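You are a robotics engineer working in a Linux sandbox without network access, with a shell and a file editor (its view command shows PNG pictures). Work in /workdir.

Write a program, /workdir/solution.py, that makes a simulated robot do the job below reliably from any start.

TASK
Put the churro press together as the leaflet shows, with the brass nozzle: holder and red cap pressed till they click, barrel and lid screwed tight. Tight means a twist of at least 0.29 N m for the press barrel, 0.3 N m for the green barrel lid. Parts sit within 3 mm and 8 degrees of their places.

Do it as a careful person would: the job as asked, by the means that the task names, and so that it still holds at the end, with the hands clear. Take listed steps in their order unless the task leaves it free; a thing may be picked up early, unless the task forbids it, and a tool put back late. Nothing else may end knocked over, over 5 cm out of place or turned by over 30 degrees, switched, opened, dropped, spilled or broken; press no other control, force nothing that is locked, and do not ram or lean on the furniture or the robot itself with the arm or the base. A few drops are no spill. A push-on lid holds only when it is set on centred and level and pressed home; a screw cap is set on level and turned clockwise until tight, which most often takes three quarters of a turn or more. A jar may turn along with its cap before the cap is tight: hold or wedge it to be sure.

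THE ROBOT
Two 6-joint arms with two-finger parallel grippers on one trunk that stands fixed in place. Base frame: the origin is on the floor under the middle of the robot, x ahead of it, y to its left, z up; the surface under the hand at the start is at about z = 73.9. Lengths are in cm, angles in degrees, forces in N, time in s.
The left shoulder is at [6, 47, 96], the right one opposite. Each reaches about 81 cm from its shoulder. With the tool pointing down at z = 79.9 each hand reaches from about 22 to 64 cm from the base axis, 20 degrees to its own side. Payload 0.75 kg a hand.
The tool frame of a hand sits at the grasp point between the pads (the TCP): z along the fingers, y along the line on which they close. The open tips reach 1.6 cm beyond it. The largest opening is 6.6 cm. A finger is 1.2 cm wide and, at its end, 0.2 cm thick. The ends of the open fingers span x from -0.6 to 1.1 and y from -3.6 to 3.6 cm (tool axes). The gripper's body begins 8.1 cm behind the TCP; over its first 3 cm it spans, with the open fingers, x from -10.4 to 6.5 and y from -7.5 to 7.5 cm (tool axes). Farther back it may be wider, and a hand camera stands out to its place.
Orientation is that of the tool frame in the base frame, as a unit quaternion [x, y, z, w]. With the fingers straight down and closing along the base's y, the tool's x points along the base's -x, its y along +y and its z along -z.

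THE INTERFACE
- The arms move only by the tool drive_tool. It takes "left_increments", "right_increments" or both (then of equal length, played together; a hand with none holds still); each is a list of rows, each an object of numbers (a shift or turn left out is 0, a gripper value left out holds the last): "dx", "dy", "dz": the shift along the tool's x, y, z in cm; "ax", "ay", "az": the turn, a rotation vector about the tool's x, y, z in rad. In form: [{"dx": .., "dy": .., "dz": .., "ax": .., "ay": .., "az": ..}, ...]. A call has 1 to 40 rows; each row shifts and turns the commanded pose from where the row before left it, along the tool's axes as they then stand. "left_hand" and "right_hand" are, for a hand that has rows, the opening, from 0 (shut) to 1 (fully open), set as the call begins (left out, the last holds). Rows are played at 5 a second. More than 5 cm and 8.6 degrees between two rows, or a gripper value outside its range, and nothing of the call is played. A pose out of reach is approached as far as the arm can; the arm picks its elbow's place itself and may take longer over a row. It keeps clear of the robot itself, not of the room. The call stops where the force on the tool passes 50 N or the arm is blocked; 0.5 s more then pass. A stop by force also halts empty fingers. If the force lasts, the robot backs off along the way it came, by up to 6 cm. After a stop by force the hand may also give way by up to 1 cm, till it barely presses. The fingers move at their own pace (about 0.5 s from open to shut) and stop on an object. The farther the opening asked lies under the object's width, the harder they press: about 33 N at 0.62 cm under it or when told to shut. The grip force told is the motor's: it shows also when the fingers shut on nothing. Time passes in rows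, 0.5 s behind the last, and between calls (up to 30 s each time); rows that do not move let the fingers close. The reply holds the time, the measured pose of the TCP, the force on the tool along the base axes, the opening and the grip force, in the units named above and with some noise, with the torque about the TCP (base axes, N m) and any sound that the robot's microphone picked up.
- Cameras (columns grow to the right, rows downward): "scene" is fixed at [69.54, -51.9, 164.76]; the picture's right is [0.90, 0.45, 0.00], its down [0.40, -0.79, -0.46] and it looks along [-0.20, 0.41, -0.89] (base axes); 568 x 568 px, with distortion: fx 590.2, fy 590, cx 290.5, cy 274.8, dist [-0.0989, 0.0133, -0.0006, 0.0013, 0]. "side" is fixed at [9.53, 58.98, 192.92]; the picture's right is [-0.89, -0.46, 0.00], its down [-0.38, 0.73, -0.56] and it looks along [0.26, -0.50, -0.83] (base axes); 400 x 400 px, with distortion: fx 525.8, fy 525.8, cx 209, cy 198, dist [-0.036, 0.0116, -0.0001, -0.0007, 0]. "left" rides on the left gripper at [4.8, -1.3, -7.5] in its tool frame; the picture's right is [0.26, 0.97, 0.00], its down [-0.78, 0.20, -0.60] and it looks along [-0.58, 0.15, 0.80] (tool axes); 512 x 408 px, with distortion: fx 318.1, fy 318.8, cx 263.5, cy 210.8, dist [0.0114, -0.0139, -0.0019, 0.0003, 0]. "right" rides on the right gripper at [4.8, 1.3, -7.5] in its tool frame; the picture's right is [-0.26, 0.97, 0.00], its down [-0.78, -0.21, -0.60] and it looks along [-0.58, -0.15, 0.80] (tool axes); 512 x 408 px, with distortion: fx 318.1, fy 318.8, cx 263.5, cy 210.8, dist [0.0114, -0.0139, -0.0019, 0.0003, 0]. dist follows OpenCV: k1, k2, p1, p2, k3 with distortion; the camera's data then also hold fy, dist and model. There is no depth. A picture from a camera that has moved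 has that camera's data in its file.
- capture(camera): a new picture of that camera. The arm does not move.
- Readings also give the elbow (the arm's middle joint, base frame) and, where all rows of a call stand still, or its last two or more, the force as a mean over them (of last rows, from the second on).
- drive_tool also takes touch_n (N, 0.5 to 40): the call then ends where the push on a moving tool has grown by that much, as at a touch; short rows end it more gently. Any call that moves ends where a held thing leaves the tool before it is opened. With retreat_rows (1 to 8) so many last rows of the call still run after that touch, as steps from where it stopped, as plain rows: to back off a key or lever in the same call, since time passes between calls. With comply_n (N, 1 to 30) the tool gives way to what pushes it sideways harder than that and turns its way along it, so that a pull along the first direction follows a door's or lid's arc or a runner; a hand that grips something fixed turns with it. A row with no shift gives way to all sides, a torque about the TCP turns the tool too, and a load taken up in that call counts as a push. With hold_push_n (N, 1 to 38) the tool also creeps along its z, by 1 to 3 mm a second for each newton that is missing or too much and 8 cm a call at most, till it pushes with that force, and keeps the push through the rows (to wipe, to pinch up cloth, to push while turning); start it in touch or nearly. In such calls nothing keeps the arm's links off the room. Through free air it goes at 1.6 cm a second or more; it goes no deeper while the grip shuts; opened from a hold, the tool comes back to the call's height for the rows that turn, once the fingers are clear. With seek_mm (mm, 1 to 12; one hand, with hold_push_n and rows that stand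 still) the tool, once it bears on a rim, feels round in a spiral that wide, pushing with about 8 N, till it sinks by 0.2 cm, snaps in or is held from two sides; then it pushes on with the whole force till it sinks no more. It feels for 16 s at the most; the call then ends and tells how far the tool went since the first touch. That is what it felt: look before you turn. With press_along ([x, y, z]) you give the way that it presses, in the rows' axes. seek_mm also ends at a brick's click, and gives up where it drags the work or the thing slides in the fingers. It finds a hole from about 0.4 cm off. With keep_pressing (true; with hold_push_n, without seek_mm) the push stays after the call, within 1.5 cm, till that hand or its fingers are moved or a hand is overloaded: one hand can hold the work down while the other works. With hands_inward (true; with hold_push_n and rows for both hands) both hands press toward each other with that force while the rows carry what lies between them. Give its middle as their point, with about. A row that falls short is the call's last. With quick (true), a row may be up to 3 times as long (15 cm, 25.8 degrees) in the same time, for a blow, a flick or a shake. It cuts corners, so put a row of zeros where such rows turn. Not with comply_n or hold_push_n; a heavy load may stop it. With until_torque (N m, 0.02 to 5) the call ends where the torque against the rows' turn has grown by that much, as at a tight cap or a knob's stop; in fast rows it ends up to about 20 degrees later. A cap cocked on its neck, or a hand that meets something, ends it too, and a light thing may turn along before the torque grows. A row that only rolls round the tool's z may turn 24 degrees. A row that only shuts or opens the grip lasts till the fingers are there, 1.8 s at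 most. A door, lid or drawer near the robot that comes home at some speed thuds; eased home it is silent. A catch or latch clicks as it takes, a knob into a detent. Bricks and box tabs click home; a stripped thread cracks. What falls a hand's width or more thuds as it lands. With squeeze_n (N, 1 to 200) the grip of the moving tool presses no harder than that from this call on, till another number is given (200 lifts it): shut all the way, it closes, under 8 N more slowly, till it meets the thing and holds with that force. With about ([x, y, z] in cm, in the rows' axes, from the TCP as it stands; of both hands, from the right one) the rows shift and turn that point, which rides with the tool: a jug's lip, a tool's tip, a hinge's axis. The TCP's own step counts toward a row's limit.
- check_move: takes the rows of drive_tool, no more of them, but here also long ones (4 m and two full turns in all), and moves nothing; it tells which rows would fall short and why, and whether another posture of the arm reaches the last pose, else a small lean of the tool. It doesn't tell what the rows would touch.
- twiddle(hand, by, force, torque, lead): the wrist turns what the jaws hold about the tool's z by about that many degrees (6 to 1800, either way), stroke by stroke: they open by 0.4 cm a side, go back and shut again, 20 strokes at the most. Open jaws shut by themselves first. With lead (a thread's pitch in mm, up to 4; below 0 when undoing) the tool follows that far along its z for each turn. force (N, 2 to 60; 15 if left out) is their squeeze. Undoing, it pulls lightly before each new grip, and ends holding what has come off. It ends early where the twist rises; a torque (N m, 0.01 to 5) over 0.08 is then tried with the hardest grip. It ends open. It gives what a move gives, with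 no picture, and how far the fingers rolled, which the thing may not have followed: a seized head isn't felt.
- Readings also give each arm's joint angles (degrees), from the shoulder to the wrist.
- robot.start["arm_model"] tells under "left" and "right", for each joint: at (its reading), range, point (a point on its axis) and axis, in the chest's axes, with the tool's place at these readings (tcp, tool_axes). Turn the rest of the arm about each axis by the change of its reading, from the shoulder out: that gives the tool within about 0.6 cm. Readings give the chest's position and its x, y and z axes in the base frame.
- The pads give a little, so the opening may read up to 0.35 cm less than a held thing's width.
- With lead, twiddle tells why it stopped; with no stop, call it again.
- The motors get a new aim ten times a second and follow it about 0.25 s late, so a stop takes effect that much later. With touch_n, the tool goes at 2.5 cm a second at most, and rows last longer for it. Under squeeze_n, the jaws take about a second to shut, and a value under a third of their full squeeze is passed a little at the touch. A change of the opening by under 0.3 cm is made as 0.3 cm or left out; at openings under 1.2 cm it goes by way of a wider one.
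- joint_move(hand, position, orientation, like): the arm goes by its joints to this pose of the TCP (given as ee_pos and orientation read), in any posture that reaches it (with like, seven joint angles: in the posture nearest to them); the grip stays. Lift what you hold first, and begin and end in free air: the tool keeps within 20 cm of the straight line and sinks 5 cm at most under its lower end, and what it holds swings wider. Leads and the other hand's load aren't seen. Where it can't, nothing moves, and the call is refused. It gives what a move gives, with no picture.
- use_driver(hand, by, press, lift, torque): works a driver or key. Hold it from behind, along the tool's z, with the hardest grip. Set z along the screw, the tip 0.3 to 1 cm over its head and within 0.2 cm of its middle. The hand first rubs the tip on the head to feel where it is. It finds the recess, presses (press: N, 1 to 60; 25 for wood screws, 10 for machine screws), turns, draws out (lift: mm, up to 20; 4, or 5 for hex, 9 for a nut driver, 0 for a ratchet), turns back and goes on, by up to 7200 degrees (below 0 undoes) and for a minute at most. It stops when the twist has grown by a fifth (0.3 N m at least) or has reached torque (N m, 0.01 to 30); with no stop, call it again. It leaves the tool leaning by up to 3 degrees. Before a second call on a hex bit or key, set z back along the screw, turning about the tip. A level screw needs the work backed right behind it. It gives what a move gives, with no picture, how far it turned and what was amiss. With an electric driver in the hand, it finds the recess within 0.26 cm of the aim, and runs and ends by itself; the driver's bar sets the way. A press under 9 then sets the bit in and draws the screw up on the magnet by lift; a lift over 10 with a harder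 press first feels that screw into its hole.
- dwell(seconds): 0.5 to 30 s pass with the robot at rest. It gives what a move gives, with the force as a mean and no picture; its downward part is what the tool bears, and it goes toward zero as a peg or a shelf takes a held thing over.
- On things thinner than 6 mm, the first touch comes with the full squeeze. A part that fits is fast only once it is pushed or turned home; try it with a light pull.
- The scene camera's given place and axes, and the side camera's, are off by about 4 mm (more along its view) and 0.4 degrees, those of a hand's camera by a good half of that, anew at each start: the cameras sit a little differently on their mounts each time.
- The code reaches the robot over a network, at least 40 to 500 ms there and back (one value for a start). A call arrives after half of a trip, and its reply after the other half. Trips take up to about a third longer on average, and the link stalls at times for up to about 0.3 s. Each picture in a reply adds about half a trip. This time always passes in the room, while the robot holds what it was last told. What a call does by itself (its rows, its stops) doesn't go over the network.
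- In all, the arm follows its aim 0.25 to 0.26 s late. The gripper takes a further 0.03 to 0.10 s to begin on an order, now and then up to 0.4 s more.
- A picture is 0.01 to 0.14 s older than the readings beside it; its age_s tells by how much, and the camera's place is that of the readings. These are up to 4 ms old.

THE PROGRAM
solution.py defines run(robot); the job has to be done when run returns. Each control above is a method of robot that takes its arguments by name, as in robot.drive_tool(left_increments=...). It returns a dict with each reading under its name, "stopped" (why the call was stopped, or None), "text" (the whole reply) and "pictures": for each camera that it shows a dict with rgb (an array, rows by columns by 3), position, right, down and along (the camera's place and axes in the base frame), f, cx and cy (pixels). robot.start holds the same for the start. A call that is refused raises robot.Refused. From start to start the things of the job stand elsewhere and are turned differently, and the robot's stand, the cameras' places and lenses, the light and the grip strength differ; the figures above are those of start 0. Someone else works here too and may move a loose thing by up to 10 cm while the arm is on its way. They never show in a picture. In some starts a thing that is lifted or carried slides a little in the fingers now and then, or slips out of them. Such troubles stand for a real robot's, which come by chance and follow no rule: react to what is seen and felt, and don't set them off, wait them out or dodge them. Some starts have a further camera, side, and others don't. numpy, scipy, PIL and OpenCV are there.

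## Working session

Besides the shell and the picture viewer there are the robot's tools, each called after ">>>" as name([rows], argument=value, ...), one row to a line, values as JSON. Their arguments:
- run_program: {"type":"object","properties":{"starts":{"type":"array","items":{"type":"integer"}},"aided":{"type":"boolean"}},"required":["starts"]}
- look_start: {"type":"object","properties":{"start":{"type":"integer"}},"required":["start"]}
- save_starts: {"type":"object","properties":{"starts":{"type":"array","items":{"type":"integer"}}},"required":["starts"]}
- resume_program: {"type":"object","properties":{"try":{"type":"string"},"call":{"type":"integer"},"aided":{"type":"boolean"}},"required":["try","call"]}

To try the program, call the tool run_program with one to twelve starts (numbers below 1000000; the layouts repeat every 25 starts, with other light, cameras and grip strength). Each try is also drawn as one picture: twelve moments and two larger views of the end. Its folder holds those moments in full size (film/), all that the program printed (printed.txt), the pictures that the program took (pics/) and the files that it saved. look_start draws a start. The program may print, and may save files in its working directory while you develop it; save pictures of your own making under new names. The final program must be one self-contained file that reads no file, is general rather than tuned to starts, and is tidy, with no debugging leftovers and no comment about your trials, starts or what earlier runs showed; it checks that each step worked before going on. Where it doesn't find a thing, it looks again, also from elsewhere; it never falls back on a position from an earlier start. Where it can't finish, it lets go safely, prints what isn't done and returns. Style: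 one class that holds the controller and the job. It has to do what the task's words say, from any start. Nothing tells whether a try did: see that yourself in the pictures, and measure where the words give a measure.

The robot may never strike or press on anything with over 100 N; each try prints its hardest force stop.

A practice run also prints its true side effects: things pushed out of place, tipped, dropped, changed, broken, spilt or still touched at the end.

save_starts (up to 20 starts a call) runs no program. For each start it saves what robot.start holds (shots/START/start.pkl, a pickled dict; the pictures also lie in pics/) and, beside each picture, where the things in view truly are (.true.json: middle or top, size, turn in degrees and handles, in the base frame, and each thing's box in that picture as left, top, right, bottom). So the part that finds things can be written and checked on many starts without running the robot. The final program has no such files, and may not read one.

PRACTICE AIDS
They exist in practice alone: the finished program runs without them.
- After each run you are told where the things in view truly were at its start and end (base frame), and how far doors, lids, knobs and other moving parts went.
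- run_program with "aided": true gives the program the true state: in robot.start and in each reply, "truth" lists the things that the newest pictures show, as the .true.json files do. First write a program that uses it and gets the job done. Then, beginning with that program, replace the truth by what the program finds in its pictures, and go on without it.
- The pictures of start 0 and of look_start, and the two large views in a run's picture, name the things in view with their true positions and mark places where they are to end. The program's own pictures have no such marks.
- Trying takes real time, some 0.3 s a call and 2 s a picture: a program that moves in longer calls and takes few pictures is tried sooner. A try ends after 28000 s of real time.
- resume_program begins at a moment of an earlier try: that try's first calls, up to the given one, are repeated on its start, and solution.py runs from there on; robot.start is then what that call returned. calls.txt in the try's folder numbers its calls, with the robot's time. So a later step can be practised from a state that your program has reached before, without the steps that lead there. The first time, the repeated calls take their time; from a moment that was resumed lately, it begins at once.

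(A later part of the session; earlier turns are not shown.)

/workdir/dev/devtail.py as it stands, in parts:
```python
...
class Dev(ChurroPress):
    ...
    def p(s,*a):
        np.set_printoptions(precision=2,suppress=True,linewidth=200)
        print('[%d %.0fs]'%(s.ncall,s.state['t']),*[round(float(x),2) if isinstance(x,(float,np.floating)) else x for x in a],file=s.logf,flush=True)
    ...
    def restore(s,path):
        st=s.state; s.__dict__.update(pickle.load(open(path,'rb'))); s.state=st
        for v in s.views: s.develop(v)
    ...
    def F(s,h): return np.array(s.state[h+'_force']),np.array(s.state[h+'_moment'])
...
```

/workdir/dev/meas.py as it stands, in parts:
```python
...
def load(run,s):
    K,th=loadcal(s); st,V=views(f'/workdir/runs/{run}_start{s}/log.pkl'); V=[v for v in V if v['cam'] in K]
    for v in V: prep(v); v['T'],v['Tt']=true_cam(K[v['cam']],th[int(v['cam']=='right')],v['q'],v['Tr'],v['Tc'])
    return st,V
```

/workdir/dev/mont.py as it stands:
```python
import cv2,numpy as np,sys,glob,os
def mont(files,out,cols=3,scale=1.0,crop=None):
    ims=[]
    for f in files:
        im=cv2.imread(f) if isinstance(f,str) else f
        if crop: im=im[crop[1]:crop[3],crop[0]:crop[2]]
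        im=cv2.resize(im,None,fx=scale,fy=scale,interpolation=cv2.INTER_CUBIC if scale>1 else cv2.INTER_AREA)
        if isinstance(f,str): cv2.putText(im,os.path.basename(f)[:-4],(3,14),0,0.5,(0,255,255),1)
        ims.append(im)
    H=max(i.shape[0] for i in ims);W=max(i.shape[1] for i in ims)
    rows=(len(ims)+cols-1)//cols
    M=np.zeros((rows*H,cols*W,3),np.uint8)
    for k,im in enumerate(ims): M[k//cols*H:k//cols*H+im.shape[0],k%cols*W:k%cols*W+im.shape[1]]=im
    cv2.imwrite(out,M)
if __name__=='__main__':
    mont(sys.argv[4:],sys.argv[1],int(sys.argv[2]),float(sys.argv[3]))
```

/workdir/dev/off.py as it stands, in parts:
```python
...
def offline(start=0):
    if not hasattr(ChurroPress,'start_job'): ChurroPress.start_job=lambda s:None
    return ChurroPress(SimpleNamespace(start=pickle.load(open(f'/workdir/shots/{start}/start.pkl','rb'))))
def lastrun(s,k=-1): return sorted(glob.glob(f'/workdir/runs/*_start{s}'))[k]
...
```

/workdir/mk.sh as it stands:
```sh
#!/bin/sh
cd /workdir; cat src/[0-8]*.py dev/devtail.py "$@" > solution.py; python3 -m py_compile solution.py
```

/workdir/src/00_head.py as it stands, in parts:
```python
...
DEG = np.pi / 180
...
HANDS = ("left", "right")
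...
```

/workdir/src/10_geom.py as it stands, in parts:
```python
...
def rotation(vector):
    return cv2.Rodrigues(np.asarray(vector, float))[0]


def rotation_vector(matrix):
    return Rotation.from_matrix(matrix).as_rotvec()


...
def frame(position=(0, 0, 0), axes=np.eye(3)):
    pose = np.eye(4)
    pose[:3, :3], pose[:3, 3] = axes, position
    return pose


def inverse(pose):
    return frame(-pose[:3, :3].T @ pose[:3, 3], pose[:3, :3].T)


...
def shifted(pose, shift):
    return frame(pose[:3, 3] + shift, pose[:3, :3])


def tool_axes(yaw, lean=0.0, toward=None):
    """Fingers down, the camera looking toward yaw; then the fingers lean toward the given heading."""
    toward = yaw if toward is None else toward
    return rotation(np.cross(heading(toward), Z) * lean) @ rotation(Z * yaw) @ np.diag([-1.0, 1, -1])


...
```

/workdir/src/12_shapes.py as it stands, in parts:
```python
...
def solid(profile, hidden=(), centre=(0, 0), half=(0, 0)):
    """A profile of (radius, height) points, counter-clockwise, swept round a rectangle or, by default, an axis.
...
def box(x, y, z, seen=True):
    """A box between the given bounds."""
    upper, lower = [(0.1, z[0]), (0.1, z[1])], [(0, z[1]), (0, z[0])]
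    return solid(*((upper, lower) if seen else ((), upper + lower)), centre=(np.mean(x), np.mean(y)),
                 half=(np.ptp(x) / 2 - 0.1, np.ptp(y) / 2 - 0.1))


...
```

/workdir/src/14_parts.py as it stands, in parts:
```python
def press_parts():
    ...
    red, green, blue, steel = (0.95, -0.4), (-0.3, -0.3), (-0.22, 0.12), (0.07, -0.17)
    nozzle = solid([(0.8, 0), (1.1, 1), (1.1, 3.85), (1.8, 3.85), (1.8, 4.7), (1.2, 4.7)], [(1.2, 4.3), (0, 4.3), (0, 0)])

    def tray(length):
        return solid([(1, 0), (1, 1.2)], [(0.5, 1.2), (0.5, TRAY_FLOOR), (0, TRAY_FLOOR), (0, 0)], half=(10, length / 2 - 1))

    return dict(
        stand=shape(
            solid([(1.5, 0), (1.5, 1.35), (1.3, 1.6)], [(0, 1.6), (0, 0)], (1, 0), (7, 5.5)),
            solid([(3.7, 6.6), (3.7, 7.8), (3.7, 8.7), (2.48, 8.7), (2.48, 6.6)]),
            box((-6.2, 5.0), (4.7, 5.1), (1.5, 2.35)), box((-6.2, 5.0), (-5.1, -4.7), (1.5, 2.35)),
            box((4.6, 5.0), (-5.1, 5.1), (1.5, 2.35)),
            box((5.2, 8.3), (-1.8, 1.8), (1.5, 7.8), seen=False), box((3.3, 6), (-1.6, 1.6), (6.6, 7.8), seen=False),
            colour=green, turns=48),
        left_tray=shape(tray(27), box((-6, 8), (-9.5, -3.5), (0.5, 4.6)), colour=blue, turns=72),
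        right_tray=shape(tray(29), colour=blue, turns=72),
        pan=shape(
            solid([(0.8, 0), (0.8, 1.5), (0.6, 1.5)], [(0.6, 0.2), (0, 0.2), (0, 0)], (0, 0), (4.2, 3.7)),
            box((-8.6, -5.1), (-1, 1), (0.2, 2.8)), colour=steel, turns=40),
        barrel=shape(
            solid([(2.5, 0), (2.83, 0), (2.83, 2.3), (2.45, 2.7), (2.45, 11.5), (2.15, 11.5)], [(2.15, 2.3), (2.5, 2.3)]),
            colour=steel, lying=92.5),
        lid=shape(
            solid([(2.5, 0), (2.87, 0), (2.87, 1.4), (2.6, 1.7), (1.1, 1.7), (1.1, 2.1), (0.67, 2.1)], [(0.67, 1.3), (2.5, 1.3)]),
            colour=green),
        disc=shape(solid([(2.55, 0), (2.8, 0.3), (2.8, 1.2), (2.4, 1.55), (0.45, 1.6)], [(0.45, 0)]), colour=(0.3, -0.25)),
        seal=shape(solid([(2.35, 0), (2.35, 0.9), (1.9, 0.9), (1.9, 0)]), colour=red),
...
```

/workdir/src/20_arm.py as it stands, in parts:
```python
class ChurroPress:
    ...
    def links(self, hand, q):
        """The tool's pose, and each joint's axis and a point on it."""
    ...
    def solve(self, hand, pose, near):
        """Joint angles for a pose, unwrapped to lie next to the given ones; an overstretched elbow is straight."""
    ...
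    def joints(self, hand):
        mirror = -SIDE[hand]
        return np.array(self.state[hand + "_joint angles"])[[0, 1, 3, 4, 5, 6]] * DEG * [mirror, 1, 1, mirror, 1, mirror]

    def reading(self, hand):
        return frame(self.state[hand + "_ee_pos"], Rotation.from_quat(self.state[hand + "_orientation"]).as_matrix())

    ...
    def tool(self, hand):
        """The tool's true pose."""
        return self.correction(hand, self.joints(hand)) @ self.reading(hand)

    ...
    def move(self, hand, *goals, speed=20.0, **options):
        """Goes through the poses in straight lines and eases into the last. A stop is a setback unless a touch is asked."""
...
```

View /workdir/pics/m1.png

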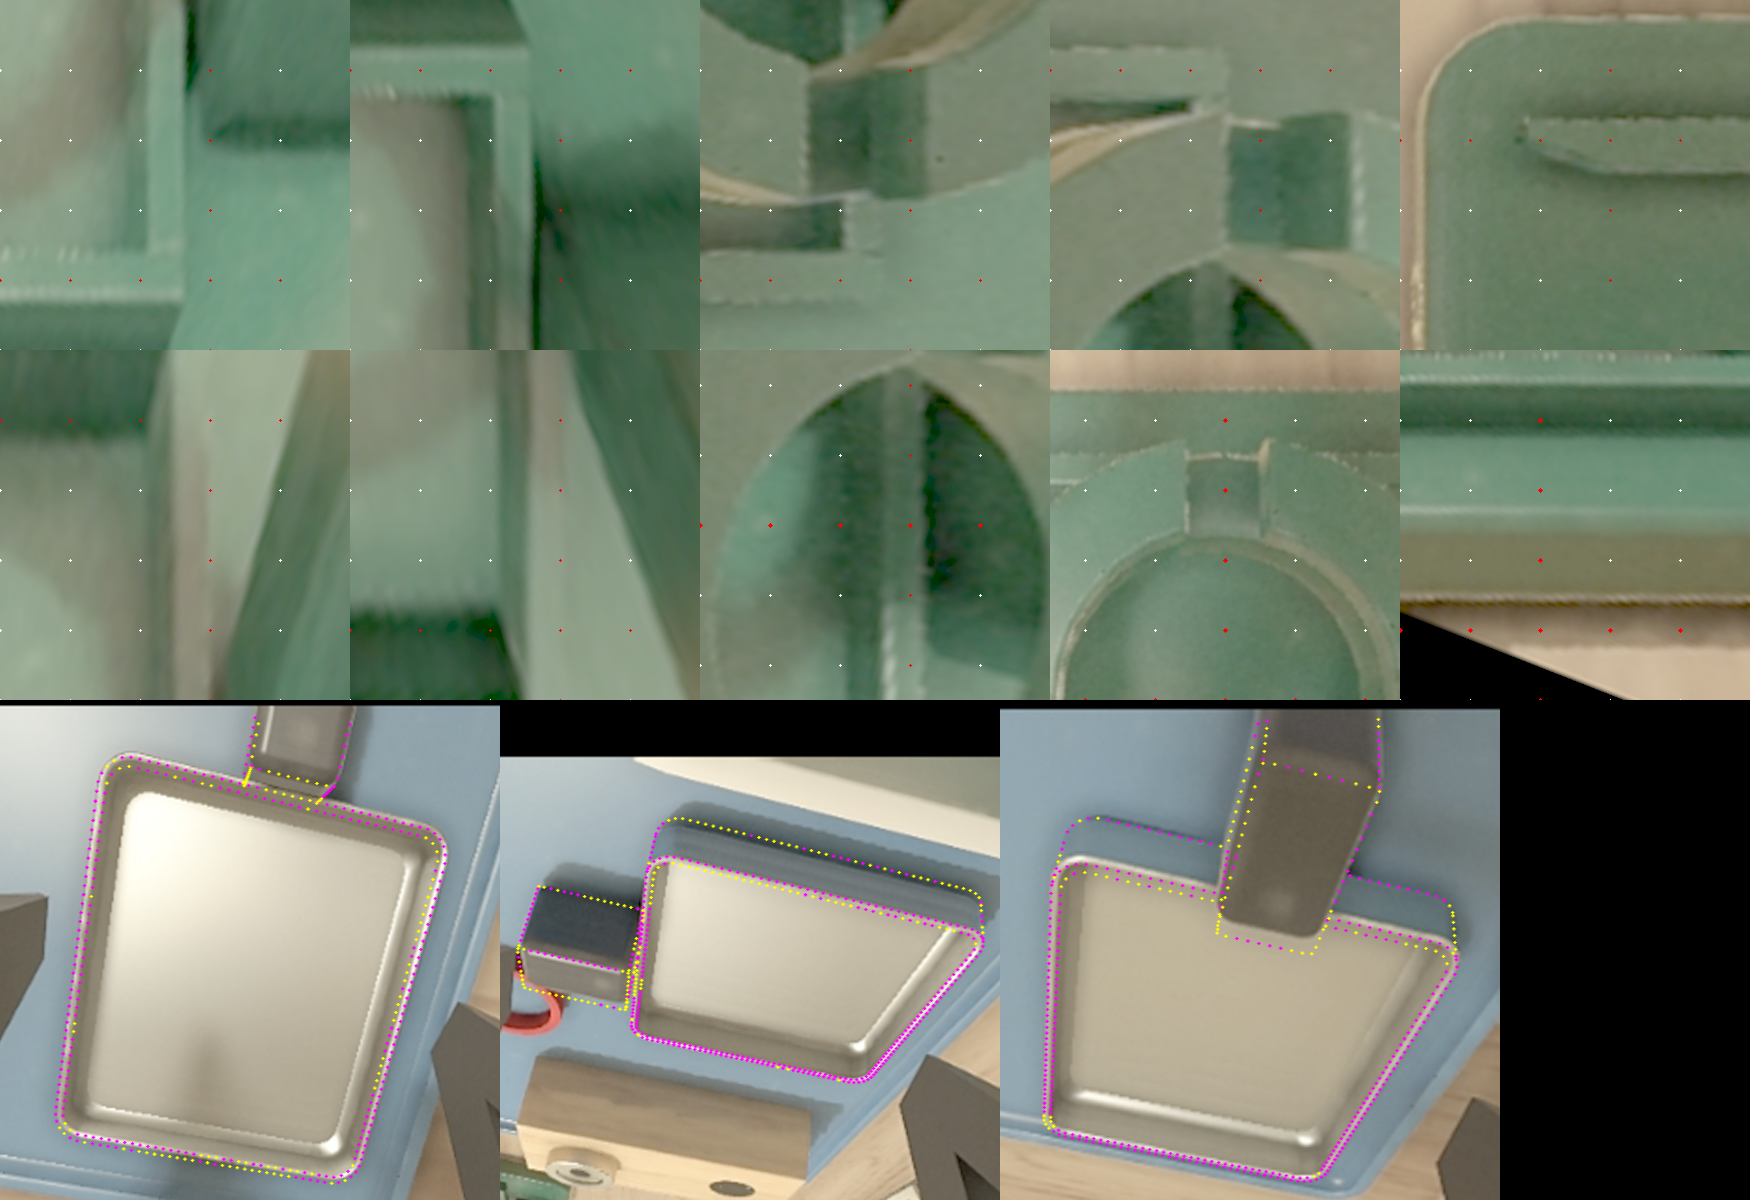

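```bash
cd /workdir; python3 - <<'EOF'
s=open('src/14_parts.py').read()
a=s.index('            solid([(1.5, 0)');b=s.index('            box((5.2, 8.3)')
s=s[:a]+'''            solid([(1.7, 0.4), (1.7, 1.45), (1.5, 1.62)], [(0, 1.62), (0, 0.4)], (1.02, 0), (6.8, 5.3)),
            solid([(3.73, 6.65), (3.73, 8.7), (2.48, 8.7), (2.48, 6.65)]),
            box((-6.2, 4.6), (4.58, 5.3), (1.6, 2.35)), box((-6.2, 4.6), (-5.3, -4.58), (1.6, 2.35)),
            box((4.1, 4.6), (-4.7, 4.7), (1.6, 2.35)),
'''+s[b:]
s=s.replace("solid([(0.8, 0), (0.8, 1.5), (0.6, 1.5)], [(0.6, 0.2), (0, 0.2), (0, 0)], (0, 0), (4.2, 3.7))","solid([(0.8, 0.05), (0.8, 1.5), (0.62, 1.5)], [(0.62, 0.2), (0, 0.2), (0, 0)], (0, 0), (4.2, 3.7))")
s=s.replace("box((-8.6, -5.1), (-1, 1), (0.2, 2.8))","box((-8.6, -5.15), (-1, 1), (0.35, 2.72))")
open('src/14_parts.py','w').write(s)
EOF
cat > dev/e10.py <<'EOF'
def experiment(d):
    d.restore('/workdir/runs/012_start1/ck_42.pkl'); L=[]; rng=np.random.default_rng(0)
    for h in HANDS:
        P=d.tool(h)
        for k in range(25):
            d.move(h,frame(P[:3,3]+rng.uniform(-4,4,3),rotation(rng.uniform(-.15,.15,3))@P[:3,:3]))
            q=d.solve(h,d.reading(h),d.joints(h)); L.append((h,q,d.solve(h,d.aim[h],q)-q,*d.F(h)))
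        d.move(h,P)
    pickle.dump(L,open('k.pkl','wb'))
    t=d.table
    for x in(22,20,18):
      for lean in(0,10,20):
        G=frame([x,0,t+4],tool_axes(0,lean*DEG)); s=inverse(d.aim['left'])@G; U=shifted(G,20*Z); 
        rows=[dict(zip(("dx","dy","dz","ax","ay","az"),map(float,np.r_[m[:3,3],rotation_vector(m[:3,:3])]))) for m in(inverse(d.aim['left'])@U,inverse(U)@G)]
        d.p(x,lean,d.robot.check_move(left_increments=rows)['text'][:300])
EOF
./mk.sh dev/e10.py
```

```text
(no output)
```

>>> resume_program(try="runs/012_start1", call=42)

```text
start 1: the program ran to its end; ended at 170 s after 61 calls; force stops 0; side effects: none; picture: runs/013_start1/film.png
truly, at the start (base frame, cm): green press stand middle [49.7, 19.0, 78.1], turned -78.0 degrees; drip pan middle [49.1, 49.1, 75.8], turned -85.0 degrees; brass star nozzle middle [54.1, 31.9, 76.8], turned 97.0 degrees; red seal ring middle [41.1, 43.3, 74.8], turned -85.0 degrees; plunger middle [59.6, -7.8, 81.2], turned -127.0 degrees; wooden palm disc middle [56.2, -17.0, 75.2], turned -36.0 degrees; nozzle holder middle [43.6, 3.1, 76.1], turned 6.0 degrees; press barrel middle [56.1, 2.7, 80.1], turned -86.0 degrees; green barrel lid middle [48.0, -7.3, 75.4], turned -25.0 degrees; red end cap middle [44.2, -14.5, 75.2], turned -109.0 degrees; plain steel nozzle middle [45.5, 35.4, 76.9], turned -85.0 degrees; nozzle tray middle [48.0, 42.1, 76.1], turned -85.0 degrees; plunger tray middle [51.4, -7.2, 74.4], turned -86.0 degrees; churro press leaflet middle [75.9, 24.7, 87.0], turned -89.0 degrees
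truly, at the end (base frame, cm): green press stand middle [49.7, 19.0, 78.1], turned -78.0 degrees; drip pan middle [49.1, 49.1, 75.8], turned -85.0 degrees; brass star nozzle middle [54.1, 31.9, 76.8], turned 97.0 degrees; red seal ring middle [41.1, 43.3, 74.8], turned -85.0 degrees; plunger middle [59.6, -7.8, 81.2], turned -127.0 degrees; wooden palm disc middle [56.2, -17.0, 75.2], turned -36.0 degrees; nozzle holder middle [43.6, 3.1, 76.1], turned 6.0 degrees; press barrel middle [56.1, 2.7, 80.1], turned -86.0 degrees; green barrel lid middle [48.0, -7.3, 75.4], turned -25.0 degrees; red end cap middle [44.2, -14.5, 75.2], turned -109.0 degrees; plain steel nozzle middle [45.5, 35.4, 76.9], turned -85.0 degrees; nozzle tray middle [48.0, 42.1, 76.1], turned -85.0 degrees
```

```bash
cd /workdir; cat > /tmp/b.py <<'EOF'
exec(open('/workdir/dev/off.py').read())
r=lastrun(1); print(open(r+'/dev.txt').read()[:2500]); d=offline(); L=pickle.load(open(r+'/k.pkl','rb'))
for h in HANDS:
    A=[];B=[]
    for hh,q,lead,F,M in L:
        if hh!=h: continue
        P,ax,pt=d.links(h,q); B.append([a@(M+np.cross((P[:3,3]-p)/100,F)) for a,p in zip(ax,pt)]); A.append(lead)
    A=np.array(A);B=np.array(B)
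    for j in range(6):
        k=np.polyfit(A[:,j],B[:,j],1); print(h,j,k,np.std(B[:,j]-np.polyval(k,A[:,j])).round(3),np.std(B[:,j]).round(3))
EOF
python3 /tmp/b.py
```

```text
[94 169s] 22 0 every row is in reach
[94 169s] 22 10 every row is in reach
[94 169s] 22 20 left hand would fall short: row 2 (row 2: the arm would meet the robot's body; short by 0.5 cm and 0.0 degrees; no clear posture reaches the last pose from here; it does with the tool turned by [-10.0, 11.0, -4.0] degrees about the base axes)
[94 169s] 20 0 left hand would fall short: row 2 (row 2: the arm would meet the robot's body; short by 0.5 cm and 0.0 degrees; no clear posture reaches the last pose from here; it does with the tool turned by [-11.0, 11.0, 0.0] degrees about the base axes)
[94 169s] 20 10 left hand would fall short: row 2 (row 2: the arm would meet the robot's body; short by 1.6 cm and 0.0 degrees; no clear posture reaches the last pose from here; it does with the tool turned by [-10.0, 11.0, -2.0] degrees about the base axes)
[94 169s] 20 20 left hand would fall short: row 2 (row 2: the arm would meet the robot's body; short by 2.9 cm and 0.0 degrees; no clear posture reaches the last pose from here; it does with the tool turned by [-20.0, 21.0, -8.0] degrees about the base axes)
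[94 169s] 18 0 left hand would fall short: row 2 (row 2: the arm would meet the robot's body; short by 6.9 cm and 0.0 degrees; no clear posture reaches the last pose from here)
[94 169s] 18 10 left hand would fall short: row 2 (row 2: the arm would meet the robot's body; short by 6.7 cm and 0.0 degrees; no clear posture reaches the last pose from here)
[94 169s] 18 20 left hand would fall short: row 2 (row 2: the arm would meet the robot's body; short by 6.3 cm and 0.0 degrees; no clear posture reaches the last pose from here)

left 0 [-20.89  -0.13] 0.206 0.243
left 1 [-8.68  0.18] 0.688 0.69
left 2 [-181.32   -1.57] 0.89 2.107
left 3 [17.58 -0.11] 0.214 0.224
left 4 [-6.49 -0.04] 0.903 0.904
left 5 [-10.05  -0.02] 0.058 0.084
right 0 [-4.78  0.07] 0.21 0.212
right 1 [-4.26  0.22] 0.508 0.509
right 2 [-177.15   -2.07] 1.028 1.805
right 3 [-4.87 -0.08] 0.193 0.194
right 4 [17.18 -0.24] 0.845 0.848
right 5 [-7.9   0.13] 0.092 0.112
```

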